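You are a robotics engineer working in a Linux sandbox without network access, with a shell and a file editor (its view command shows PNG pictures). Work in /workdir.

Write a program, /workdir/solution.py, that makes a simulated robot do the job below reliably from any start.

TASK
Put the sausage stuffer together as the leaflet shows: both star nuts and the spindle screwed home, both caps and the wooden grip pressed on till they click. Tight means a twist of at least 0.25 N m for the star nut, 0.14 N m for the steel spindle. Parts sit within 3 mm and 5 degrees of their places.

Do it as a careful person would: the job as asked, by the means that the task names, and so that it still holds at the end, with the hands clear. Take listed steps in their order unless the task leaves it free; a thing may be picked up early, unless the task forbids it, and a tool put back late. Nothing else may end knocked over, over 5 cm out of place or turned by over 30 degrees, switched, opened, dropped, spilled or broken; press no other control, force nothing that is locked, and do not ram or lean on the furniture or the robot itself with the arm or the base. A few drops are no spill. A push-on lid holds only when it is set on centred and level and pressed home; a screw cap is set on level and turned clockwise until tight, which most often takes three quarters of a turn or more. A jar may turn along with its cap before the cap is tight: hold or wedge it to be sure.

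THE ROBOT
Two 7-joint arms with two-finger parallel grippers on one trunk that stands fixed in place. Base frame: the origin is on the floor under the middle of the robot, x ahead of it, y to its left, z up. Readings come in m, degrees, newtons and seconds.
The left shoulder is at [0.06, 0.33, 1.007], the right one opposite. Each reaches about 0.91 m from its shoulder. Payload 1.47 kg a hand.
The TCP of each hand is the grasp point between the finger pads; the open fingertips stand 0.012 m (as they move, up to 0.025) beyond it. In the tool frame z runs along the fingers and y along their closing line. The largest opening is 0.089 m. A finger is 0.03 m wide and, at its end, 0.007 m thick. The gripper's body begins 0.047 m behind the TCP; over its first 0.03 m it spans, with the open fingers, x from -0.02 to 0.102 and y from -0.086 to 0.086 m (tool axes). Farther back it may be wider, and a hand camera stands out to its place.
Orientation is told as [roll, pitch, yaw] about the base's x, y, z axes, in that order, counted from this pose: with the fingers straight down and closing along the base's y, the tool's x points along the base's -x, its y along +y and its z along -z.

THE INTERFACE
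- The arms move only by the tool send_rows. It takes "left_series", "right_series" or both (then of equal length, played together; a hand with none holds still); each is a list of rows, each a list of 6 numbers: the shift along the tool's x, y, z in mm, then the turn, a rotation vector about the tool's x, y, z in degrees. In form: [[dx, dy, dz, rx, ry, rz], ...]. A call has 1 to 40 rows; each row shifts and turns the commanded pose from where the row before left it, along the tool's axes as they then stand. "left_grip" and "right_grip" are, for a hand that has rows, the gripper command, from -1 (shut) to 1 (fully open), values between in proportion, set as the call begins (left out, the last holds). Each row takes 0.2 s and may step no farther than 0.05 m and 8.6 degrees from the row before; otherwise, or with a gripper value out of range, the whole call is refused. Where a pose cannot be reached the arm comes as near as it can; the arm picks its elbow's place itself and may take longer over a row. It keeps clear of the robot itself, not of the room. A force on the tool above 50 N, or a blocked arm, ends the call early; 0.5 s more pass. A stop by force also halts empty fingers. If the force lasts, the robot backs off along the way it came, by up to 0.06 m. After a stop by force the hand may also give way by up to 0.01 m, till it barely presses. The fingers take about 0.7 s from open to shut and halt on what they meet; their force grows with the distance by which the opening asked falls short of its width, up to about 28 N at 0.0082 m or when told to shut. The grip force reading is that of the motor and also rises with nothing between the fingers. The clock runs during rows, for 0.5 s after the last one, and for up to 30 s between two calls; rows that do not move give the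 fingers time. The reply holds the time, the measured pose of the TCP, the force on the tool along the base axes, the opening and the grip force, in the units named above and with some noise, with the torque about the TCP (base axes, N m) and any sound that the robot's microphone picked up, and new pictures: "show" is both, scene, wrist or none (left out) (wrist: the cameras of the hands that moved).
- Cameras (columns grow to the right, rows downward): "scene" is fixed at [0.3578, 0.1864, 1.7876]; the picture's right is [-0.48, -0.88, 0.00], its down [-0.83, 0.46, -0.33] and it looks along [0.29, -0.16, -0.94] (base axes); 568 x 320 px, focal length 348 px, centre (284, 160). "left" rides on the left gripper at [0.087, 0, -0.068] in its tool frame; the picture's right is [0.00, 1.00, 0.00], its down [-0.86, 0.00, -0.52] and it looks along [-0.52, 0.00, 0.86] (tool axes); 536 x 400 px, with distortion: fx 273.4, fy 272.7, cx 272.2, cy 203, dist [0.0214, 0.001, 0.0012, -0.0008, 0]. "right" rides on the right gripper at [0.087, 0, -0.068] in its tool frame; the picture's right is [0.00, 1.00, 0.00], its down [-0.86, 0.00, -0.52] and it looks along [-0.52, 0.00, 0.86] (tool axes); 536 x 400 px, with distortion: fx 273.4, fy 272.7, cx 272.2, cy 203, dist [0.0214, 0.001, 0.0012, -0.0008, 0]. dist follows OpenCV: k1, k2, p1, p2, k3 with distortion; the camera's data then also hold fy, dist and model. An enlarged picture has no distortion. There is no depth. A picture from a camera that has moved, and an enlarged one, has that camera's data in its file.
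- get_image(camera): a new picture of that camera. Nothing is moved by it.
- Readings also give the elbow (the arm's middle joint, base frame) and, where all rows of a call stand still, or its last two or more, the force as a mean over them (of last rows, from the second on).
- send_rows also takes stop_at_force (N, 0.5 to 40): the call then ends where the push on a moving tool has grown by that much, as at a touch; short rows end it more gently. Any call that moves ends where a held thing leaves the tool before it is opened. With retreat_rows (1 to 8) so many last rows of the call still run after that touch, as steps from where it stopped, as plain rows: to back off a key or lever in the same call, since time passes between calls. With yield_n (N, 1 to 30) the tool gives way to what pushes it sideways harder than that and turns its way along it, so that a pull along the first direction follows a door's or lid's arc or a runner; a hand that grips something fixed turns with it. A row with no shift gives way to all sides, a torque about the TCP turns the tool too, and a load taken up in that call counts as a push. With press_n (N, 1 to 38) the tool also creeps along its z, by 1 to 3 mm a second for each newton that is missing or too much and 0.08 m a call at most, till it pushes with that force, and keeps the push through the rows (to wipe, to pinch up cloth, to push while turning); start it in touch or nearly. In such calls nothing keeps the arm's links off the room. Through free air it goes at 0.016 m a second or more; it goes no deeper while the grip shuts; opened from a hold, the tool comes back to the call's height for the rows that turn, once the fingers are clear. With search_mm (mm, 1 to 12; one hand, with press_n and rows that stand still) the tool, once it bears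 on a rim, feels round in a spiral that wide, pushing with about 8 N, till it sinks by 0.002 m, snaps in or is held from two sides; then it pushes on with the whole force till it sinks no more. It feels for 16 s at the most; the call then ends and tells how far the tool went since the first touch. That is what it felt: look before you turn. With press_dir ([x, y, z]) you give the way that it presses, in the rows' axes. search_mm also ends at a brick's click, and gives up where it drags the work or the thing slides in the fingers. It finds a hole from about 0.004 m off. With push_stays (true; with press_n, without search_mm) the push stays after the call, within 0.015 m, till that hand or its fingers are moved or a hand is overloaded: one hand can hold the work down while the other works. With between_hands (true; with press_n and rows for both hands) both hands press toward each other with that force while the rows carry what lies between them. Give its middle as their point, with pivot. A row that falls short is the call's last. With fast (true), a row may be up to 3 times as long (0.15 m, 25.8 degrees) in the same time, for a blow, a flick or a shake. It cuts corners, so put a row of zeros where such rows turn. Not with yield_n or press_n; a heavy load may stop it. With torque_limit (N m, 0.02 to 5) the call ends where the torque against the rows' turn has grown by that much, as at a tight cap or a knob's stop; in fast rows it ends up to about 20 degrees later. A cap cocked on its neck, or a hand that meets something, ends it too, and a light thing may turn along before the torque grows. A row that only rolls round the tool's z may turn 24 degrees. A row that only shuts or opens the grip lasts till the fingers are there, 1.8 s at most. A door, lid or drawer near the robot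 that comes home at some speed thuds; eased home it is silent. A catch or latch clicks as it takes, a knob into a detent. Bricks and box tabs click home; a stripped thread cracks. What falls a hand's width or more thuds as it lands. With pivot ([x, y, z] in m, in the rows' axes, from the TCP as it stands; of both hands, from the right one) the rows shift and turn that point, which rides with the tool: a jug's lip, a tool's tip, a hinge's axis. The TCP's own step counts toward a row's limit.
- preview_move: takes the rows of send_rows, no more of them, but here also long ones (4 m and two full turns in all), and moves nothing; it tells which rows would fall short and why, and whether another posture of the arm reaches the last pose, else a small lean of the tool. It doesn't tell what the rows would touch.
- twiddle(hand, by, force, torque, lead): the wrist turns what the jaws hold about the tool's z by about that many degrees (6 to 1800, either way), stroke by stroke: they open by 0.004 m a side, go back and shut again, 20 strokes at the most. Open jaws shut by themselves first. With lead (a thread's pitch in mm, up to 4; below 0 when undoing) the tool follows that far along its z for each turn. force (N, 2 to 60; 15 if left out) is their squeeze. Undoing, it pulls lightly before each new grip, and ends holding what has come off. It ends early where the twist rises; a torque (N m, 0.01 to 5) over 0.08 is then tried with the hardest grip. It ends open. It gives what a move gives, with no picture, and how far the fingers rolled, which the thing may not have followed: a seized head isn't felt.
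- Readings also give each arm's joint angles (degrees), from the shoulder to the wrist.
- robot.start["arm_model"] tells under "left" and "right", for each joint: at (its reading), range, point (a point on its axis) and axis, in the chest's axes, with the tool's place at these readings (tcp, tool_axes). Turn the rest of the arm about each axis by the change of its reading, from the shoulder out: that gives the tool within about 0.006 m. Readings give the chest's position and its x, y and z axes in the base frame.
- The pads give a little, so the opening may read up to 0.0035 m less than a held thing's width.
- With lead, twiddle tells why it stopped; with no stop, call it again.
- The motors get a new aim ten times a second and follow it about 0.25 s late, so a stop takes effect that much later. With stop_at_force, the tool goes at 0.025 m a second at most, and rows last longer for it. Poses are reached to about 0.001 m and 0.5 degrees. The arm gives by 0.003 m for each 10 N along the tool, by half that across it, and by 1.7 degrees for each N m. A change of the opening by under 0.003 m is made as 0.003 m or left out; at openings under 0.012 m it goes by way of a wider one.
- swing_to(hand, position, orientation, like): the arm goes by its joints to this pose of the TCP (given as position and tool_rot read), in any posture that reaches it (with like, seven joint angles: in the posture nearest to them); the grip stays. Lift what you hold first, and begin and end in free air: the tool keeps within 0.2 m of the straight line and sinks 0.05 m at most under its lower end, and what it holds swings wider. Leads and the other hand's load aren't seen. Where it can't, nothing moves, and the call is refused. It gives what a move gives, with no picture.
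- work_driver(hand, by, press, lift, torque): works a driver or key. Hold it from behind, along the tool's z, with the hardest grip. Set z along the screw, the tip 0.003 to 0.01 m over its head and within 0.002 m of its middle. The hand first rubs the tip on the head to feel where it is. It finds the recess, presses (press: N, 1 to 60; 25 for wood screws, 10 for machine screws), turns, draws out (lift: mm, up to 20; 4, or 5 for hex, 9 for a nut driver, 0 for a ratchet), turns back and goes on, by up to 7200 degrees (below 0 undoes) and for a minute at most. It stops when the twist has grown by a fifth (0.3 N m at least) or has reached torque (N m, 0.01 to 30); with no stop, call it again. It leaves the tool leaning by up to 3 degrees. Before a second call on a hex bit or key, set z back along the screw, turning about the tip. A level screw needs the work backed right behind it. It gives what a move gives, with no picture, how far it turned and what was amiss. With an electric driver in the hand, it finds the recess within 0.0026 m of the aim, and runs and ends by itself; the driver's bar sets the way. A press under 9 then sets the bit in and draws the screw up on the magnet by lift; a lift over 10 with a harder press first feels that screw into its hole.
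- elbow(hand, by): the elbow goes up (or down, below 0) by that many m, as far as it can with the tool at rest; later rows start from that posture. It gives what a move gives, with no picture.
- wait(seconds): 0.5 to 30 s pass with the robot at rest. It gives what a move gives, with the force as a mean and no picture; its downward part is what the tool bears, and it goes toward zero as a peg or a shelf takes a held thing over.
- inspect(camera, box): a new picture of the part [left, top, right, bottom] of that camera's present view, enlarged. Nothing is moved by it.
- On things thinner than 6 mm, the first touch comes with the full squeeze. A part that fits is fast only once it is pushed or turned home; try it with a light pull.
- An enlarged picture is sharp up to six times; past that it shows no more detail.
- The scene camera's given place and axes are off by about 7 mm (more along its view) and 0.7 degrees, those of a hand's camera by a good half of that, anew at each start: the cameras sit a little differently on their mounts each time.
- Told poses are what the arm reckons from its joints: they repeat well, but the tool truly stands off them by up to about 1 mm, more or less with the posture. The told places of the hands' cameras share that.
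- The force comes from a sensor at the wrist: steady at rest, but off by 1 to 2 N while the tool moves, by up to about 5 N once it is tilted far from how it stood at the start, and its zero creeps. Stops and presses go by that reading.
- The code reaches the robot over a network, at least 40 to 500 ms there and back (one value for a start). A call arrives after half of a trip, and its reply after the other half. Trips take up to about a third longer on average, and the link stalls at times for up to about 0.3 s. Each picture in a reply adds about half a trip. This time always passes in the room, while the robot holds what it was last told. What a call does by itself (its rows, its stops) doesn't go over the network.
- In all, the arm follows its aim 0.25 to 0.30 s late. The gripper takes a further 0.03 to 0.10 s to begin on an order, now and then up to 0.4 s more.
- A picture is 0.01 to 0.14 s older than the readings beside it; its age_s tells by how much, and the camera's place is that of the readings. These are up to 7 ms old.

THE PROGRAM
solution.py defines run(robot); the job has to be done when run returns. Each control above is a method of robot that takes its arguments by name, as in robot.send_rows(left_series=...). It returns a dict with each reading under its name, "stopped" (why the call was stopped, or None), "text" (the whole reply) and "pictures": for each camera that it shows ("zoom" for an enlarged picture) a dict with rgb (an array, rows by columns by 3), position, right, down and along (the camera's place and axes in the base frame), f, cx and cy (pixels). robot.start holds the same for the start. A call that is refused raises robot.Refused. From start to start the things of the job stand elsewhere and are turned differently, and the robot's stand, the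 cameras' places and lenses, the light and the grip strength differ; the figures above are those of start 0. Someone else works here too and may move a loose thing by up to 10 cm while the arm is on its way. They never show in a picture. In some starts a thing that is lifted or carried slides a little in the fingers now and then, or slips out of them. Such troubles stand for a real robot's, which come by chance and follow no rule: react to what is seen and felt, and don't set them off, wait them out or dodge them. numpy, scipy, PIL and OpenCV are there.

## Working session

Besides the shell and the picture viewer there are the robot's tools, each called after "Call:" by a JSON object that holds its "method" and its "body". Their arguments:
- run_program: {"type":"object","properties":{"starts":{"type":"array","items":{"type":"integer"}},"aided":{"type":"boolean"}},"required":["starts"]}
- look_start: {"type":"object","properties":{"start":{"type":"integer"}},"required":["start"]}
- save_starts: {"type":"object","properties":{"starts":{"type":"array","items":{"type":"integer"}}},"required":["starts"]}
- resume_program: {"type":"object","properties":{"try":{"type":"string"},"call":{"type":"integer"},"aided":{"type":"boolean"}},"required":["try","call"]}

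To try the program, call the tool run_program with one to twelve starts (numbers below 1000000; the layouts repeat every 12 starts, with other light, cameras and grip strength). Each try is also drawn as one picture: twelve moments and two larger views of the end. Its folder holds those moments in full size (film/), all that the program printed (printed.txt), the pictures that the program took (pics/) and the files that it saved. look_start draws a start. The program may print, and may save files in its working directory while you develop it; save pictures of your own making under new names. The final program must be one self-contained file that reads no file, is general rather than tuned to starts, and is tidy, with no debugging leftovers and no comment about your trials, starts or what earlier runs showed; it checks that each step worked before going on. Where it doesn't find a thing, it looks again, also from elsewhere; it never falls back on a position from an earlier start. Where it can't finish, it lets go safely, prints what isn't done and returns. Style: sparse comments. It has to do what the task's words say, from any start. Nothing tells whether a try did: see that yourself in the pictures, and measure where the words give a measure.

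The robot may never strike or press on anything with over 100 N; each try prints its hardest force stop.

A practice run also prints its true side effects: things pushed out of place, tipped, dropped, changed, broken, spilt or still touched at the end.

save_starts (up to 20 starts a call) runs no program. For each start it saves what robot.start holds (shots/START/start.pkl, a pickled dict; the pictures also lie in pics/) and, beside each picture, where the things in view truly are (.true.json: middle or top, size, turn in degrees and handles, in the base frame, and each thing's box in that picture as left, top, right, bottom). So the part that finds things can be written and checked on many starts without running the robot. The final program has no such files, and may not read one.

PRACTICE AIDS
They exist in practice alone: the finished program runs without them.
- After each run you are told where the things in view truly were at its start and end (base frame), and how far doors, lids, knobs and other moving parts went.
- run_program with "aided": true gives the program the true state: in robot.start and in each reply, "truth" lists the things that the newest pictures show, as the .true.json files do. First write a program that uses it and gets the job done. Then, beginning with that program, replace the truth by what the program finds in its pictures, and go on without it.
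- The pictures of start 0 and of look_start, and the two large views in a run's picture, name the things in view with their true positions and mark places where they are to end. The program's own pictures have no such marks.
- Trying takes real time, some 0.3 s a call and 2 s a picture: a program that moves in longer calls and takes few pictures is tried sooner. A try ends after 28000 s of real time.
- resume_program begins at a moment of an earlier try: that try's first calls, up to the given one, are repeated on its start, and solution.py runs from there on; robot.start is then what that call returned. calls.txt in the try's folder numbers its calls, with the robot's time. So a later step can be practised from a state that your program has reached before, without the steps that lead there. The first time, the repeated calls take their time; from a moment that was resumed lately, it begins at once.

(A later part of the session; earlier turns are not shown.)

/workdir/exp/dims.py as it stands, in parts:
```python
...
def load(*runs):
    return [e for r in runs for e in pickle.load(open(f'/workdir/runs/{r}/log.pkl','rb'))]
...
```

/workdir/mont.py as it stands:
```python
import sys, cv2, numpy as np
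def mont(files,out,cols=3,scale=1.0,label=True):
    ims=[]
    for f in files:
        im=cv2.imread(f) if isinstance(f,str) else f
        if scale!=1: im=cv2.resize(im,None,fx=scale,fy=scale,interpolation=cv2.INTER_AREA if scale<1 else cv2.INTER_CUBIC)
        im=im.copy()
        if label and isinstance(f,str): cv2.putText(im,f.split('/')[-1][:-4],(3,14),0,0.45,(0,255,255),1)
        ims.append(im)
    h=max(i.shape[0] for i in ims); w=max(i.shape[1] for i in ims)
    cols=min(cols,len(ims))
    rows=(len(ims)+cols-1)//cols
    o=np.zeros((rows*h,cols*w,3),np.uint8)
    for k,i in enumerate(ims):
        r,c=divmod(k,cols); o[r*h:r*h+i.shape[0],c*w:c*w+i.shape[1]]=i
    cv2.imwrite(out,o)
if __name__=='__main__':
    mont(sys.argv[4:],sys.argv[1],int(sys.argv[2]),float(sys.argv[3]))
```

Call:
{"method": "run_program", "body": {"starts": [0,1,2,3,4,5,6,7,8,10,11], "aided": true}}

```text
start 0: the program ran to its end; ended at 41 s after 47 calls; force stops 0; side effects: none; picture: runs/012_start0/film.png
truly, at the start (base frame, m): stuffer base middle [0.759, 0.051, 0.805], turned -94.0 degrees; filled canister middle [0.697, 0.355, 0.778], turned -90.0 degrees; white nozzle middle [0.721, 0.452, 0.74], turned -51.0 degrees; white piston middle [0.56, 0.186, 0.744], turned -179.0 degrees; green crossbar middle [0.655, -0.195, 0.744], turned -90.0 degrees; spacer tube middle [0.73, -0.155, 0.793], turned -90.0 degrees; spacer tube middle [0.73, -0.225, 0.793], turned -90.0 degrees; black handwheel middle [0.6, 0.455, 0.741], turned -90.0 degrees; star nut middle [0.58, -0.111, 0.738], turned -90.0 degrees; star nut middle [0.58, -0.183, 0.738], turned -90.0 degrees; yellow vent cap middle [0.809, -0.315, 0.733], turned 130.0 degrees; steel spindle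 middle [0.659, -0.355, 0.741], turned -27.0 degrees; red wheel cap middle [0.529, -0.25, 0.731], turned 92.0 degrees; wooden grip middle [0.616, -0.309, 0.748], turned 1.0 degrees; press parts board middle [0.66, -0.235, 0.739], turned -90.0 degrees; canister board middle [0.66, 0.355, 0.728], turned -90.0 degrees
truly, at the end (base frame, m): stuffer base middle [0.759, 0.051, 0.805], turned -94.0 degrees; filled canister middle [0.697, 0.355, 0.778], turned -90.0 degrees; white nozzle middle [0.721, 0.452, 0.74], turned -51.0 degrees; white piston middle [0.56, 0.186, 0.744], turned -179.0 degrees; green crossbar middle [0.655, -0.195, 0.744], turned -90.0 degrees; spacer tube middle [0.73, -0.155, 0.793], turned -90.0 degrees; spacer tube middle [0.73, -0.225, 0.793], turned -90.0 degrees; black handwheel middle [0.6, 0.455, 0.741], turned -90.0 degrees; star nut middle [0.58, -0.111, 0.738], turned -90.0 degrees; star nut middle [0.58, -0.183, 0.738], turned -90.0 degrees; yellow vent cap middle [0.809, -0.315, 0.733], turned 130.0 degrees; steel spindle middle [0.659, -0.355, 0.741], turned -27.0 degrees; red wheel cap middle [0.529, -0.25, 0.731], turned 92.0 degrees; wooden grip middle [0.616, -0.309, 0.748], turned 1.0 degrees; press parts board middle [0.66, -0.235, 0.739], turned -90.0 degrees

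start 1: the program ran to its end; ended at 45 s after 46 calls; force stops 0; side effects: none; picture: runs/012_start1/film.png
truly, at the start (base frame, m): stuffer base middle [0.727, 0.121, 0.805], turned -91.0 degrees; filled canister middle [0.697, 0.405, 0.778], turned -90.0 degrees; white nozzle middle [0.772, 0.49, 0.738], turned -105.0 degrees; white piston middle [0.557, 0.302, 0.746], turned -2.0 degrees; green crossbar middle [0.655, -0.145, 0.744], turned -90.0 degrees; spacer tube middle [0.73, -0.105, 0.793], turned -90.0 degrees; spacer tube middle [0.73, -0.175, 0.793], turned -90.0 degrees; black handwheel middle [0.6, 0.505, 0.741], turned -90.0 degrees; star nut middle [0.599, -0.02, 0.73], turned 175.0 degrees; star nut middle [0.567, -0.121, 0.738], turned -102.0 degrees; yellow vent cap middle [0.698, -0.201, 0.741], turned -104.0 degrees; steel spindle middle [0.705, -0.26, 0.741], turned 147.0 degrees; red wheel cap middle [0.58, -0.198, 0.737], turned -90.0 degrees; wooden grip middle [0.55, -0.264, 0.748], turned -117.0 degrees; press parts board middle [0.66, -0.185, 0.739], turned -90.0 degrees
truly, at the end (base frame, m): stuffer base middle [0.727, 0.121, 0.805], turned -91.0 degrees; filled canister middle [0.697, 0.405, 0.778], turned -90.0 degrees; white nozzle middle [0.772, 0.49, 0.738], turned -105.0 degrees; white piston middle [0.557, 0.302, 0.746], turned -2.0 degrees; green crossbar middle [0.655, -0.145, 0.744], turned -90.0 degrees; spacer tube middle [0.73, -0.105, 0.793], turned -90.0 degrees; spacer tube middle [0.73, -0.175, 0.793], turned -90.0 degrees; black handwheel middle [0.6, 0.505, 0.741], turned -90.0 degrees; star nut middle [0.599, -0.02, 0.73], turned 175.0 degrees; star nut middle [0.567, -0.121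, 0.738], turned -102.0 degrees; yellow vent cap middle [0.698, -0.201, 0.741], turned -104.0 degrees; steel spindle middle [0.705, -0.26, 0.741], turned 147.0 degrees; red wheel cap middle [0.58, -0.198, 0.737], turned -90.0 degrees; wooden grip middle [0.55, -0.264, 0.748], turned -117.0 degrees; press parts board middle [0.66, -0.185, 0.739], turned -90.0 degrees; leaflet middle [0.957, -0.004, 0.853], turned -82.0 degrees

start 2: the program ran to its end; ended at 52 s after 49 calls; force stops 0; side effects: none; picture: runs/012_start2/film.png
truly, at the start (base frame, m): stuffer base middle [0.781, 0.125, 0.805], turned -91.0 degrees; filled canister middle [0.695, 0.412, 0.778], turned -90.0 degrees; white nozzle middle [0.73, 0.517, 0.74], turned -128.0 degrees; white piston middle [0.55, 0.246, 0.744], turned 84.0 degrees; green crossbar middle [0.658, -0.142, 0.744], turned -89.0 degrees; spacer tube middle [0.733, -0.102, 0.793], turned -89.0 degrees; spacer tube middle [0.734, -0.172, 0.793], turned -89.0 degrees; black handwheel middle [0.598, 0.512, 0.741], turned -90.0 degrees; star nut middle [0.558, -0.03, 0.738], turned -69.0 degrees; star nut middle [0.583, -0.131, 0.738], turned -89.0 degrees; yellow vent cap middle [0.647, -0.288, 0.741], turned -84.0 degrees; steel spindle middle [0.765, -0.297, 0.741], turned 5.0 degrees; red wheel cap middle [0.615, -0.197, 0.737], turned 116.0 degrees; wooden grip middle [0.572, -0.227, 0.748], turned -3.0 degrees; press parts board middle [0.664, -0.182, 0.739], turned -89.0 degrees; canister board middle [0.658, 0.412, 0.728], turned -90.0 degrees
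truly, at the end (base frame, m): stuffer base middle [0.781, 0.125, 0.805], turned -91.0 degrees; filled canister middle [0.695, 0.412, 0.778], turned -90.0 degrees; white nozzle middle [0.73, 0.517, 0.74], turned -128.0 degrees; white piston middle [0.55, 0.246, 0.744], turned 84.0 degrees; green crossbar middle [0.658, -0.142, 0.744], turned -89.0 degrees; spacer tube middle [0.733, -0.102, 0.793], turned -89.0 degrees; spacer tube middle [0.734, -0.172, 0.793], turned -89.0 degrees; black handwheel middle [0.598, 0.512, 0.741], turned -90.0 degrees; star nut middle [0.558, -0.03, 0.738], turned -69.0 degrees; star nut middle [0.583, -0.131, 0.738], turned -89.0 degrees; yellow vent cap middle [0.647, -0.288, 0.741], turned -84.0 degrees; steel spindle middle [0.765, -0.297, 0.741], turned 5.0 degrees; red wheel cap middle [0.615, -0.197, 0.737], turned 116.0 degrees; wooden grip middle [0.572, -0.227, 0.748], turned -3.0 degrees; press parts board middle [0.664, -0.182, 0.739], turned -89.0 degrees

start 3: the program ran to its end; ended at 38 s after 47 calls; force stops 0; side effects: none; picture: runs/012_start3/film.png
truly, at the start (base frame, m): stuffer base middle [0.504, 0.512, 0.805], turned 59.0 degrees; filled canister middle [0.277, 0.708, 0.778], turned -45.0 degrees; white nozzle middle [0.22, 0.799, 0.745], turned -45.0 degrees; white piston middle [0.344, 0.599, 0.746], turned -63.0 degrees; green crossbar middle [0.636, 0.29, 0.744], turned -45.0 degrees; spacer tube middle [0.661, 0.371, 0.793], turned -45.0 degrees; spacer tube middle [0.711, 0.322, 0.793], turned -45.0 degrees; black handwheel middle [0.138, 0.711, 0.741], turned -45.0 degrees; star nut middle [0.688, 0.474, 0.73], turned 53.0 degrees; star nut middle [0.552, 0.29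, 0.738], turned -105.0 degrees; yellow vent cap middle [0.82, 0.329, 0.733], turned 43.0 degrees; steel spindle middle [0.785, 0.219, 0.783], turned -45.0 degrees; red wheel cap middle [0.597, 0.146, 0.731], turned 127.0 degrees; wooden grip middle [0.684, 0.114, 0.748], turned -1.0 degrees; press parts board middle [0.668, 0.265, 0.739], turned -45.0 degrees; canister board middle [0.251, 0.682, 0.728], turned -45.0 degrees
truly, at the end (base frame, m): stuffer base middle [0.504, 0.512, 0.805], turned 59.0 degrees; filled canister middle [0.277, 0.708, 0.778], turned -45.0 degrees; white piston middle [0.344, 0.599, 0.746], turned -63.0 degrees; green crossbar middle [0.636, 0.29, 0.744], turned -45.0 degrees; spacer tube middle [0.661, 0.371, 0.793], turned -45.0 degrees; spacer tube middle [0.711, 0.322, 0.793], turned -45.0 degrees; black handwheel middle [0.138, 0.711, 0.741], turned -45.0 degrees; star nut middle [0.688, 0.474, 0.73], turned 53.0 degrees; star nut middle [0.552, 0.29, 0.738], turned -105.0 degrees; yellow vent cap middle [0.82, 0.329, 0.733], turned 43.0 degrees; steel spindle middle [0.785, 0.219, 0.783], turned -45.0 degrees; red wheel cap middle [0.597, 0.146, 0.731], turned 127.0 degrees; wooden grip middle [0.684, 0.114, 0.748], turned -1.0 degrees; press parts board middle [0.668, 0.265, 0.739], turned -45.0 degrees

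start 4: the program ran to its end; ended at 52 s after 49 calls; force stops 0; side effects: none; picture: runs/012_start4/film.png
truly, at the start (base frame, m): stuffer base middle [0.659, 0.084, 0.805], turned 164.0 degrees; filled canister middle [0.697, 0.405, 0.778], turned -90.0 degrees; white nozzle middle [0.72, 0.51, 0.745], turned -90.0 degrees; white piston middle [0.555, 0.307, 0.746], turned 51.0 degrees; green crossbar middle [0.655, -0.145, 0.744], turned -90.0 degrees; spacer tube middle [0.73, -0.105, 0.793], turned -90.0 degrees; spacer tube middle [0.73, -0.175, 0.793], turned -90.0 degrees; black handwheel middle [0.565, 0.498, 0.741], turned 92.0 degrees; star nut middle [0.553, -0.069, 0.738], turned 55.0 degrees; star nut middle [0.58, -0.133, 0.738], turned -90.0 degrees; yellow vent cap middle [0.655, -0.28, 0.741], turned 102.0 degrees; steel spindle middle [0.555, -0.32, 0.738], turned 67.0 degrees; red wheel cap middle [0.58, -0.198, 0.737], turned -90.0 degrees; wooden grip middle [0.552, -0.242, 0.748], turned -39.0 degrees; press parts board middle [0.66, -0.185, 0.739], turned -90.0 degrees; canister board middle [0.66, 0.405, 0.728], turned -90.0 degrees
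truly, at the end (base frame, m): stuffer base middle [0.659, 0.084, 0.805], turned 164.0 degrees; filled canister middle [0.697, 0.405, 0.778], turned -90.0 degrees; white nozzle middle [0.72, 0.51, 0.745], turned -90.0 degrees; white piston middle [0.555, 0.307, 0.746], turned 51.0 degrees; green crossbar middle [0.655, -0.145, 0.744], turned -90.0 degrees; spacer tube middle [0.73, -0.105, 0.793], turned -90.0 degrees; spacer tube middle [0.73, -0.175, 0.793], turned -90.0 degrees; black handwheel middle [0.565, 0.498, 0.741], turned 92.0 degrees; star nut middle [0.553, -0.069, 0.738], turned 55.0 degrees; star nut middle [0.58, -0.133, 0.738], turned -90.0 degrees; yellow vent cap middle [0.655, -0.28, 0.741], turned 102.0 degrees; steel spindle middle [0.555, -0.32, 0.738], turned 67.0 degrees; red wheel cap middle [0.58, -0.198, 0.737], turned -90.0 degrees; wooden grip middle [0.552, -0.242, 0.748], turned -39.0 degrees; press parts board middle [0.66, -0.185, 0.739], turned -90.0 degrees

start 5: the program ran to its end; ended at 57 s after 49 calls; force stops 0; side effects: none; picture: runs/012_start5/film.png
truly, at the start (base frame, m): stuffer base middle [0.611, -0.394, 0.805], turned -27.0 degrees; filled canister middle [0.815, -0.171, 0.778], turned -135.0 degrees; white nozzle middle [0.903, -0.12, 0.742], turned 67.0 degrees; white piston middle [0.629, -0.172, 0.746], turned -36.0 degrees; green crossbar middle [0.396, -0.53, 0.744], turned -135.0 degrees; spacer tube middle [0.478, -0.555, 0.793], turned -135.0 degrees; spacer tube middle [0.428, -0.604, 0.793], turned -135.0 degrees; black handwheel middle [0.817, -0.031, 0.741], turned -135.0 degrees; star nut middle [0.398, -0.409, 0.738], turned -110.0 degrees; star nut middle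 [0.312, -0.444, 0.73], turned 170.0 degrees; yellow vent cap middle [0.304, -0.627, 0.741], turned -127.0 degrees; steel spindle middle [0.304, -0.533, 0.741], turned 144.0 degrees; red wheel cap middle [0.487, -0.498, 0.737], turned 67.0 degrees; wooden grip middle [0.237, -0.549, 0.748], turned 0.0 degrees; press parts board middle [0.371, -0.562, 0.739], turned -135.0 degrees; canister board middle [0.788, -0.145, 0.728], turned -135.0 degrees
truly, at the end (base frame, m): stuffer base middle [0.611, -0.394, 0.805], turned -27.0 degrees; filled canister middle [0.815, -0.171, 0.778], turned -135.0 degrees; white nozzle middle [0.903, -0.12, 0.742], turned 67.0 degrees; white piston middle [0.629, -0.172, 0.746], turned -36.0 degrees; green crossbar middle [0.396, -0.53, 0.744], turned -135.0 degrees; spacer tube middle [0.478, -0.555, 0.793], turned -135.0 degrees; spacer tube middle [0.428, -0.604, 0.793], turned -135.0 degrees; black handwheel middle [0.817, -0.031, 0.741], turned -135.0 degrees; star nut middle [0.398, -0.409, 0.738], turned -110.0 degrees; star nut middle [0.312, -0.444, 0.73], turned 170.0 degrees; yellow vent cap middle [0.304, -0.627, 0.741], turned -127.0 degrees; steel spindle middle [0.304, -0.533, 0.741], turned 144.0 degrees; red wheel cap middle [0.487, -0.498, 0.737], turned 67.0 degrees; wooden grip middle [0.237, -0.549, 0.748], turned 0.0 degrees; press parts board middle [0.371, -0.562, 0.739], turned -135.0 degrees

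start 6: the program ran to its end; ended at 44 s after 46 calls; force stops 0; side effects: none; picture: runs/012_start6/film.png
truly, at the start (base frame, m): stuffer base middle [0.659, 0.096, 0.805], turned 9.0 degrees; filled canister middle [0.682, 0.399, 0.778], turned -88.0 degrees; white nozzle middle [0.713, 0.511, 0.74], turned 138.0 degrees; white piston middle [0.553, 0.277, 0.746], turned 71.0 degrees; green crossbar middle [0.655, -0.145, 0.744], turned -90.0 degrees; spacer tube middle [0.73, -0.105, 0.793], turned -90.0 degrees; spacer tube middle [0.73, -0.175, 0.793], turned -90.0 degrees; black handwheel middle [0.582, 0.496, 0.741], turned -88.0 degrees; star nut middle [0.828, -0.058, 0.73], turned 142.0 degrees; star nut middle [0.535, -0.128, 0.73], turned -151.0 degrees; yellow vent cap middle [0.804, -0.31, 0.733], turned -88.0 degrees; steel spindle middle [0.551, -0.307, 0.738], turned 135.0 degrees; red wheel cap middle [0.695, -0.158, 0.737], turned 97.0 degrees; wooden grip middle [0.754, -0.251, 0.748], turned 103.0 degrees; press parts board middle [0.66, -0.185, 0.739], turned -90.0 degrees
truly, at the end (base frame, m): stuffer base middle [0.659, 0.096, 0.805], turned 9.0 degrees; filled canister middle [0.682, 0.399, 0.778], turned -88.0 degrees; white nozzle middle [0.713, 0.511, 0.74], turned 138.0 degrees; white piston middle [0.553, 0.277, 0.746], turned 71.0 degrees; green crossbar middle [0.655, -0.145, 0.744], turned -90.0 degrees; spacer tube middle [0.73, -0.105, 0.793], turned -90.0 degrees; spacer tube middle [0.73, -0.175, 0.793], turned -90.0 degrees; black handwheel middle [0.582, 0.496, 0.741], turned -88.0 degrees; star nut middle [0.828, -0.058, 0.73], turned 142.0 degrees; star nut middle [0.535, -0.128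, 0.73], turned -151.0 degrees; yellow vent cap middle [0.804, -0.31, 0.733], turned -88.0 degrees; steel spindle middle [0.551, -0.307, 0.738], turned 135.0 degrees; red wheel cap middle [0.695, -0.158, 0.737], turned 97.0 degrees; wooden grip middle [0.754, -0.251, 0.748], turned 103.0 degrees; press parts board middle [0.66, -0.185, 0.739], turned -90.0 degrees

start 7: the program ran to its end; ended at 73 s after 49 calls; force stops 0; side effects: none; picture: runs/012_start7/film.png
truly, at the start (base frame, m): stuffer base middle [0.738, 0.11, 0.805], turned -105.0 degrees; filled canister middle [0.692, 0.411, 0.778], turned -88.0 degrees; white nozzle middle [0.766, 0.508, 0.738], turned 68.0 degrees; white piston middle [0.563, 0.294, 0.746], turned -167.0 degrees; green crossbar middle [0.652, -0.132, 0.744], turned 86.0 degrees; spacer tube middle [0.73, -0.105, 0.793], turned -90.0 degrees; spacer tube middle [0.73, -0.175, 0.793], turned -90.0 degrees; black handwheel middle [0.592, 0.509, 0.741], turned -88.0 degrees; star nut middle [0.729, -0.051, 0.738], turned 84.0 degrees; star nut middle [0.546, -0.102, 0.738], turned -55.0 degrees; yellow vent cap middle [0.693, -0.262, 0.741], turned -19.0 degrees; steel spindle middle [0.632, -0.293, 0.741], turned -94.0 degrees; red wheel cap middle [0.527, -0.042, 0.731], turned -89.0 degrees; wooden grip middle [0.561, -0.29, 0.748], turned -106.0 degrees; press parts board middle [0.66, -0.185, 0.739], turned -90.0 degrees; canister board middle [0.655, 0.41, 0.728], turned -88.0 degrees
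truly, at the end (base frame, m): stuffer base middle [0.738, 0.11, 0.805], turned -105.0 degrees; filled canister middle [0.692, 0.411, 0.778], turned -88.0 degrees; white nozzle middle [0.766, 0.508, 0.738], turned 68.0 degrees; white piston middle [0.563, 0.294, 0.746], turned -167.0 degrees; green crossbar middle [0.652, -0.132, 0.744], turned 86.0 degrees; spacer tube middle [0.73, -0.105, 0.793], turned -90.0 degrees; spacer tube middle [0.73, -0.175, 0.793], turned -90.0 degrees; black handwheel middle [0.592, 0.509, 0.741], turned -88.0 degrees; star nut middle [0.729, -0.051, 0.738], turned 84.0 degrees; star nut middle [0.546, -0.102, 0.738], turned -55.0 degrees; yellow vent cap middle [0.693, -0.262, 0.741], turned -19.0 degrees; steel spindle middle [0.632, -0.293, 0.741], turned -94.0 degrees; red wheel cap middle [0.527, -0.042, 0.731], turned -89.0 degrees; wooden grip middle [0.561, -0.29, 0.748], turned -106.0 degrees; press parts board middle [0.66, -0.185, 0.739], turned -90.0 degrees

start 8: the program ran to its end; ended at 54 s after 49 calls; force stops 0; side effects: none; picture: runs/012_start8/film.png
truly, at the start (base frame, m): stuffer base middle [0.688, 0.111, 0.805], turned -90.0 degrees; filled canister middle [0.697, 0.405, 0.778], turned -90.0 degrees; white nozzle middle [0.8, 0.451, 0.733], turned -173.0 degrees; white piston middle [0.553, 0.37, 0.746], turned 164.0 degrees; green crossbar middle [0.655, -0.145, 0.744], turned -90.0 degrees; spacer tube middle [0.73, -0.105, 0.793], turned -90.0 degrees; spacer tube middle [0.73, -0.175, 0.793], turned -90.0 degrees; black handwheel middle [0.6, 0.505, 0.741], turned -90.0 degrees; star nut middle [0.532, -0.074, 0.73], turned -72.0 degrees; star nut middle [0.591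, -0.186, 0.738], turned -146.0 degrees; yellow vent cap middle [0.738, -0.299, 0.741], turned 66.0 degrees; steel spindle middle [0.664, -0.298, 0.741], turned 48.0 degrees; red wheel cap middle [0.548, -0.242, 0.737], turned 10.0 degrees; wooden grip middle [0.808, -0.238, 0.74], turned -10.0 degrees; canister board middle [0.66, 0.405, 0.728], turned -90.0 degrees; press parts board middle [0.66, -0.185, 0.739], turned -90.0 degrees
truly, at the end (base frame, m): stuffer base middle [0.688, 0.111, 0.805], turned -90.0 degrees; filled canister middle [0.697, 0.405, 0.778], turned -90.0 degrees; white nozzle middle [0.8, 0.451, 0.733], turned -173.0 degrees; white piston middle [0.553, 0.37, 0.746], turned 164.0 degrees; green crossbar middle [0.655, -0.145, 0.744], turned -90.0 degrees; spacer tube middle [0.73, -0.105, 0.793], turned -90.0 degrees; spacer tube middle [0.73, -0.175, 0.793], turned -90.0 degrees; black handwheel middle [0.6, 0.505, 0.741], turned -90.0 degrees; star nut middle [0.532, -0.074, 0.73], turned -72.0 degrees; star nut middle [0.591, -0.186, 0.738], turned -146.0 degrees; yellow vent cap middle [0.738, -0.299, 0.741], turned 66.0 degrees; steel spindle middle [0.664, -0.298, 0.741], turned 48.0 degrees; red wheel cap middle [0.548, -0.242, 0.737], turned 10.0 degrees; wooden grip middle [0.808, -0.238, 0.74], turned -10.0 degrees; press parts board middle [0.66, -0.185, 0.739], turned -90.0 degrees

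start 10: the program ran to its end; ended at 48 s after 46 calls; force stops 0; side effects: none; picture: runs/012_start10/film.png
truly, at the start (base frame, m): stuffer base middle [0.687, 0.103, 0.805], turned -88.0 degrees; filled canister middle [0.687, 0.402, 0.778], turned -91.0 degrees; white nozzle middle [0.713, 0.506, 0.745], turned -91.0 degrees; white piston middle [0.617, 0.282, 0.746], turned 159.0 degrees; green crossbar middle [0.655, -0.145, 0.744], turned -90.0 degrees; spacer tube middle [0.73, -0.105, 0.793], turned -90.0 degrees; spacer tube middle [0.73, -0.175, 0.793], turned -90.0 degrees; black handwheel middle [0.593, 0.504, 0.741], turned -91.0 degrees; star nut middle [0.585, -0.12, 0.738], turned 168.0 degrees; star nut middle [0.709, -0.048, 0.738], turned -176.0 degrees; yellow vent cap middle [0.692, -0.242, 0.741], turned 149.0 degrees; steel spindle middle [0.555, -0.294, 0.738], turned 117.0 degrees; red wheel cap middle [0.547, -0.049, 0.737], turned -32.0 degrees; wooden grip middle [0.761, -0.26, 0.748], turned 133.0 degrees; press parts board middle [0.66, -0.185, 0.739], turned -90.0 degrees
truly, at the end (base frame, m): stuffer base middle [0.687, 0.103, 0.805], turned -88.0 degrees; filled canister middle [0.687, 0.402, 0.778], turned -91.0 degrees; white nozzle middle [0.713, 0.506, 0.745], turned -91.0 degrees; white piston middle [0.617, 0.282, 0.746], turned 159.0 degrees; green crossbar middle [0.655, -0.145, 0.744], turned -90.0 degrees; spacer tube middle [0.73, -0.105, 0.793], turned -90.0 degrees; spacer tube middle [0.73, -0.175, 0.793], turned -90.0 degrees; black handwheel middle [0.593, 0.504, 0.741], turned -91.0 degrees; star nut middle [0.585, -0.12, 0.738], turned 168.0 degrees; star nut middle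 [0.709, -0.048, 0.738], turned -176.0 degrees; yellow vent cap middle [0.692, -0.242, 0.741], turned 149.0 degrees; steel spindle middle [0.555, -0.294, 0.738], turned 117.0 degrees; red wheel cap middle [0.547, -0.049, 0.737], turned -32.0 degrees; wooden grip middle [0.761, -0.26, 0.748], turned 133.0 degrees; press parts board middle [0.66, -0.185, 0.739], turned -90.0 degrees

start 11: the program ran to its end; ended at 47 s after 47 calls; force stops 0; side effects: none; picture: runs/012_start11/film.png
truly, at the start (base frame, m): stuffer base middle [0.476, 0.501, 0.805], turned 62.0 degrees; filled canister middle [0.277, 0.708, 0.778], turned -45.0 degrees; white nozzle middle [0.216, 0.811, 0.74], turned -158.0 degrees; white piston middle [0.273, 0.544, 0.746], turned 88.0 degrees; green crossbar middle [0.658, 0.297, 0.744], turned 133.0 degrees; spacer tube middle [0.661, 0.371, 0.793], turned -45.0 degrees; spacer tube middle [0.711, 0.322, 0.793], turned -45.0 degrees; black handwheel middle [0.151, 0.641, 0.741], turned 63.0 degrees; star nut middle [0.692, 0.468, 0.73], turned 106.0 degrees; star nut middle [0.547, 0.232, 0.738], turned 148.0 degrees; yellow vent cap middle [0.645, 0.14, 0.741], turned 42.0 degrees; steel spindle middle [0.748, 0.173, 0.741], turned 16.0 degrees; red wheel cap middle [0.605, 0.252, 0.737], turned 126.0 degrees; wooden grip middle [0.665, 0.174, 0.748], turned -43.0 degrees; canister board middle [0.251, 0.682, 0.728], turned -45.0 degrees; press parts board middle [0.668, 0.265, 0.739], turned -45.0 degrees
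truly, at the end (base frame, m): stuffer base middle [0.476, 0.501, 0.805], turned 62.0 degrees; filled canister middle [0.277, 0.708, 0.778], turned -45.0 degrees; white nozzle middle [0.216, 0.811, 0.74], turned -158.0 degrees; white piston middle [0.273, 0.544, 0.746], turned 88.0 degrees; green crossbar middle [0.658, 0.297, 0.744], turned 133.0 degrees; spacer tube middle [0.661, 0.371, 0.793], turned -45.0 degrees; spacer tube middle [0.711, 0.322, 0.793], turned -45.0 degrees; black handwheel middle [0.151, 0.641, 0.741], turned 63.0 degrees; star nut middle [0.692, 0.468, 0.73], turned 106.0 degrees; star nut middle [0.547, 0.232, 0.738], turned 148.0 degrees; yellow vent cap middle [0.645, 0.14, 0.741], turned 42.0 degrees; steel spindle middle [0.748, 0.173, 0.741], turned 16.0 degrees; red wheel cap middle [0.605, 0.252, 0.737], turned 126.0 degrees; wooden grip middle [0.665, 0.174, 0.748], turned -43.0 degrees; press parts board middle [0.668, 0.265, 0.739], turned -45.0 degrees
```

```bash
cd /workdir; mkdir -p data; for d in runs/011_start9 runs/012_*; do cp $d/log.pkl data/s${d##*start}.pkl; done; cat runs/011*/out.txt runs/012*/out.txt | grep -c 'swing False'; cat runs/011*/out.txt runs/012*/out.txt | grep -c 'swing True'; python3 - <<'EOF'
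import pickle,cv2
from mont import mont
ims=[]
for s in range(12):
    log=pickle.load(open(f'data/s{s}.pkl','rb'));p=[e for e in log if e['tag']=='pan']
    im=p[3]['pic']['rgb'][:,:,::-1].copy();cv2.putText(im,str(s),(10,40),0,1.3,(0,255,255),2);ims.append(im)
mont(ims,'v/a.png',4,.47)
EOF
```

```text
0
12
```

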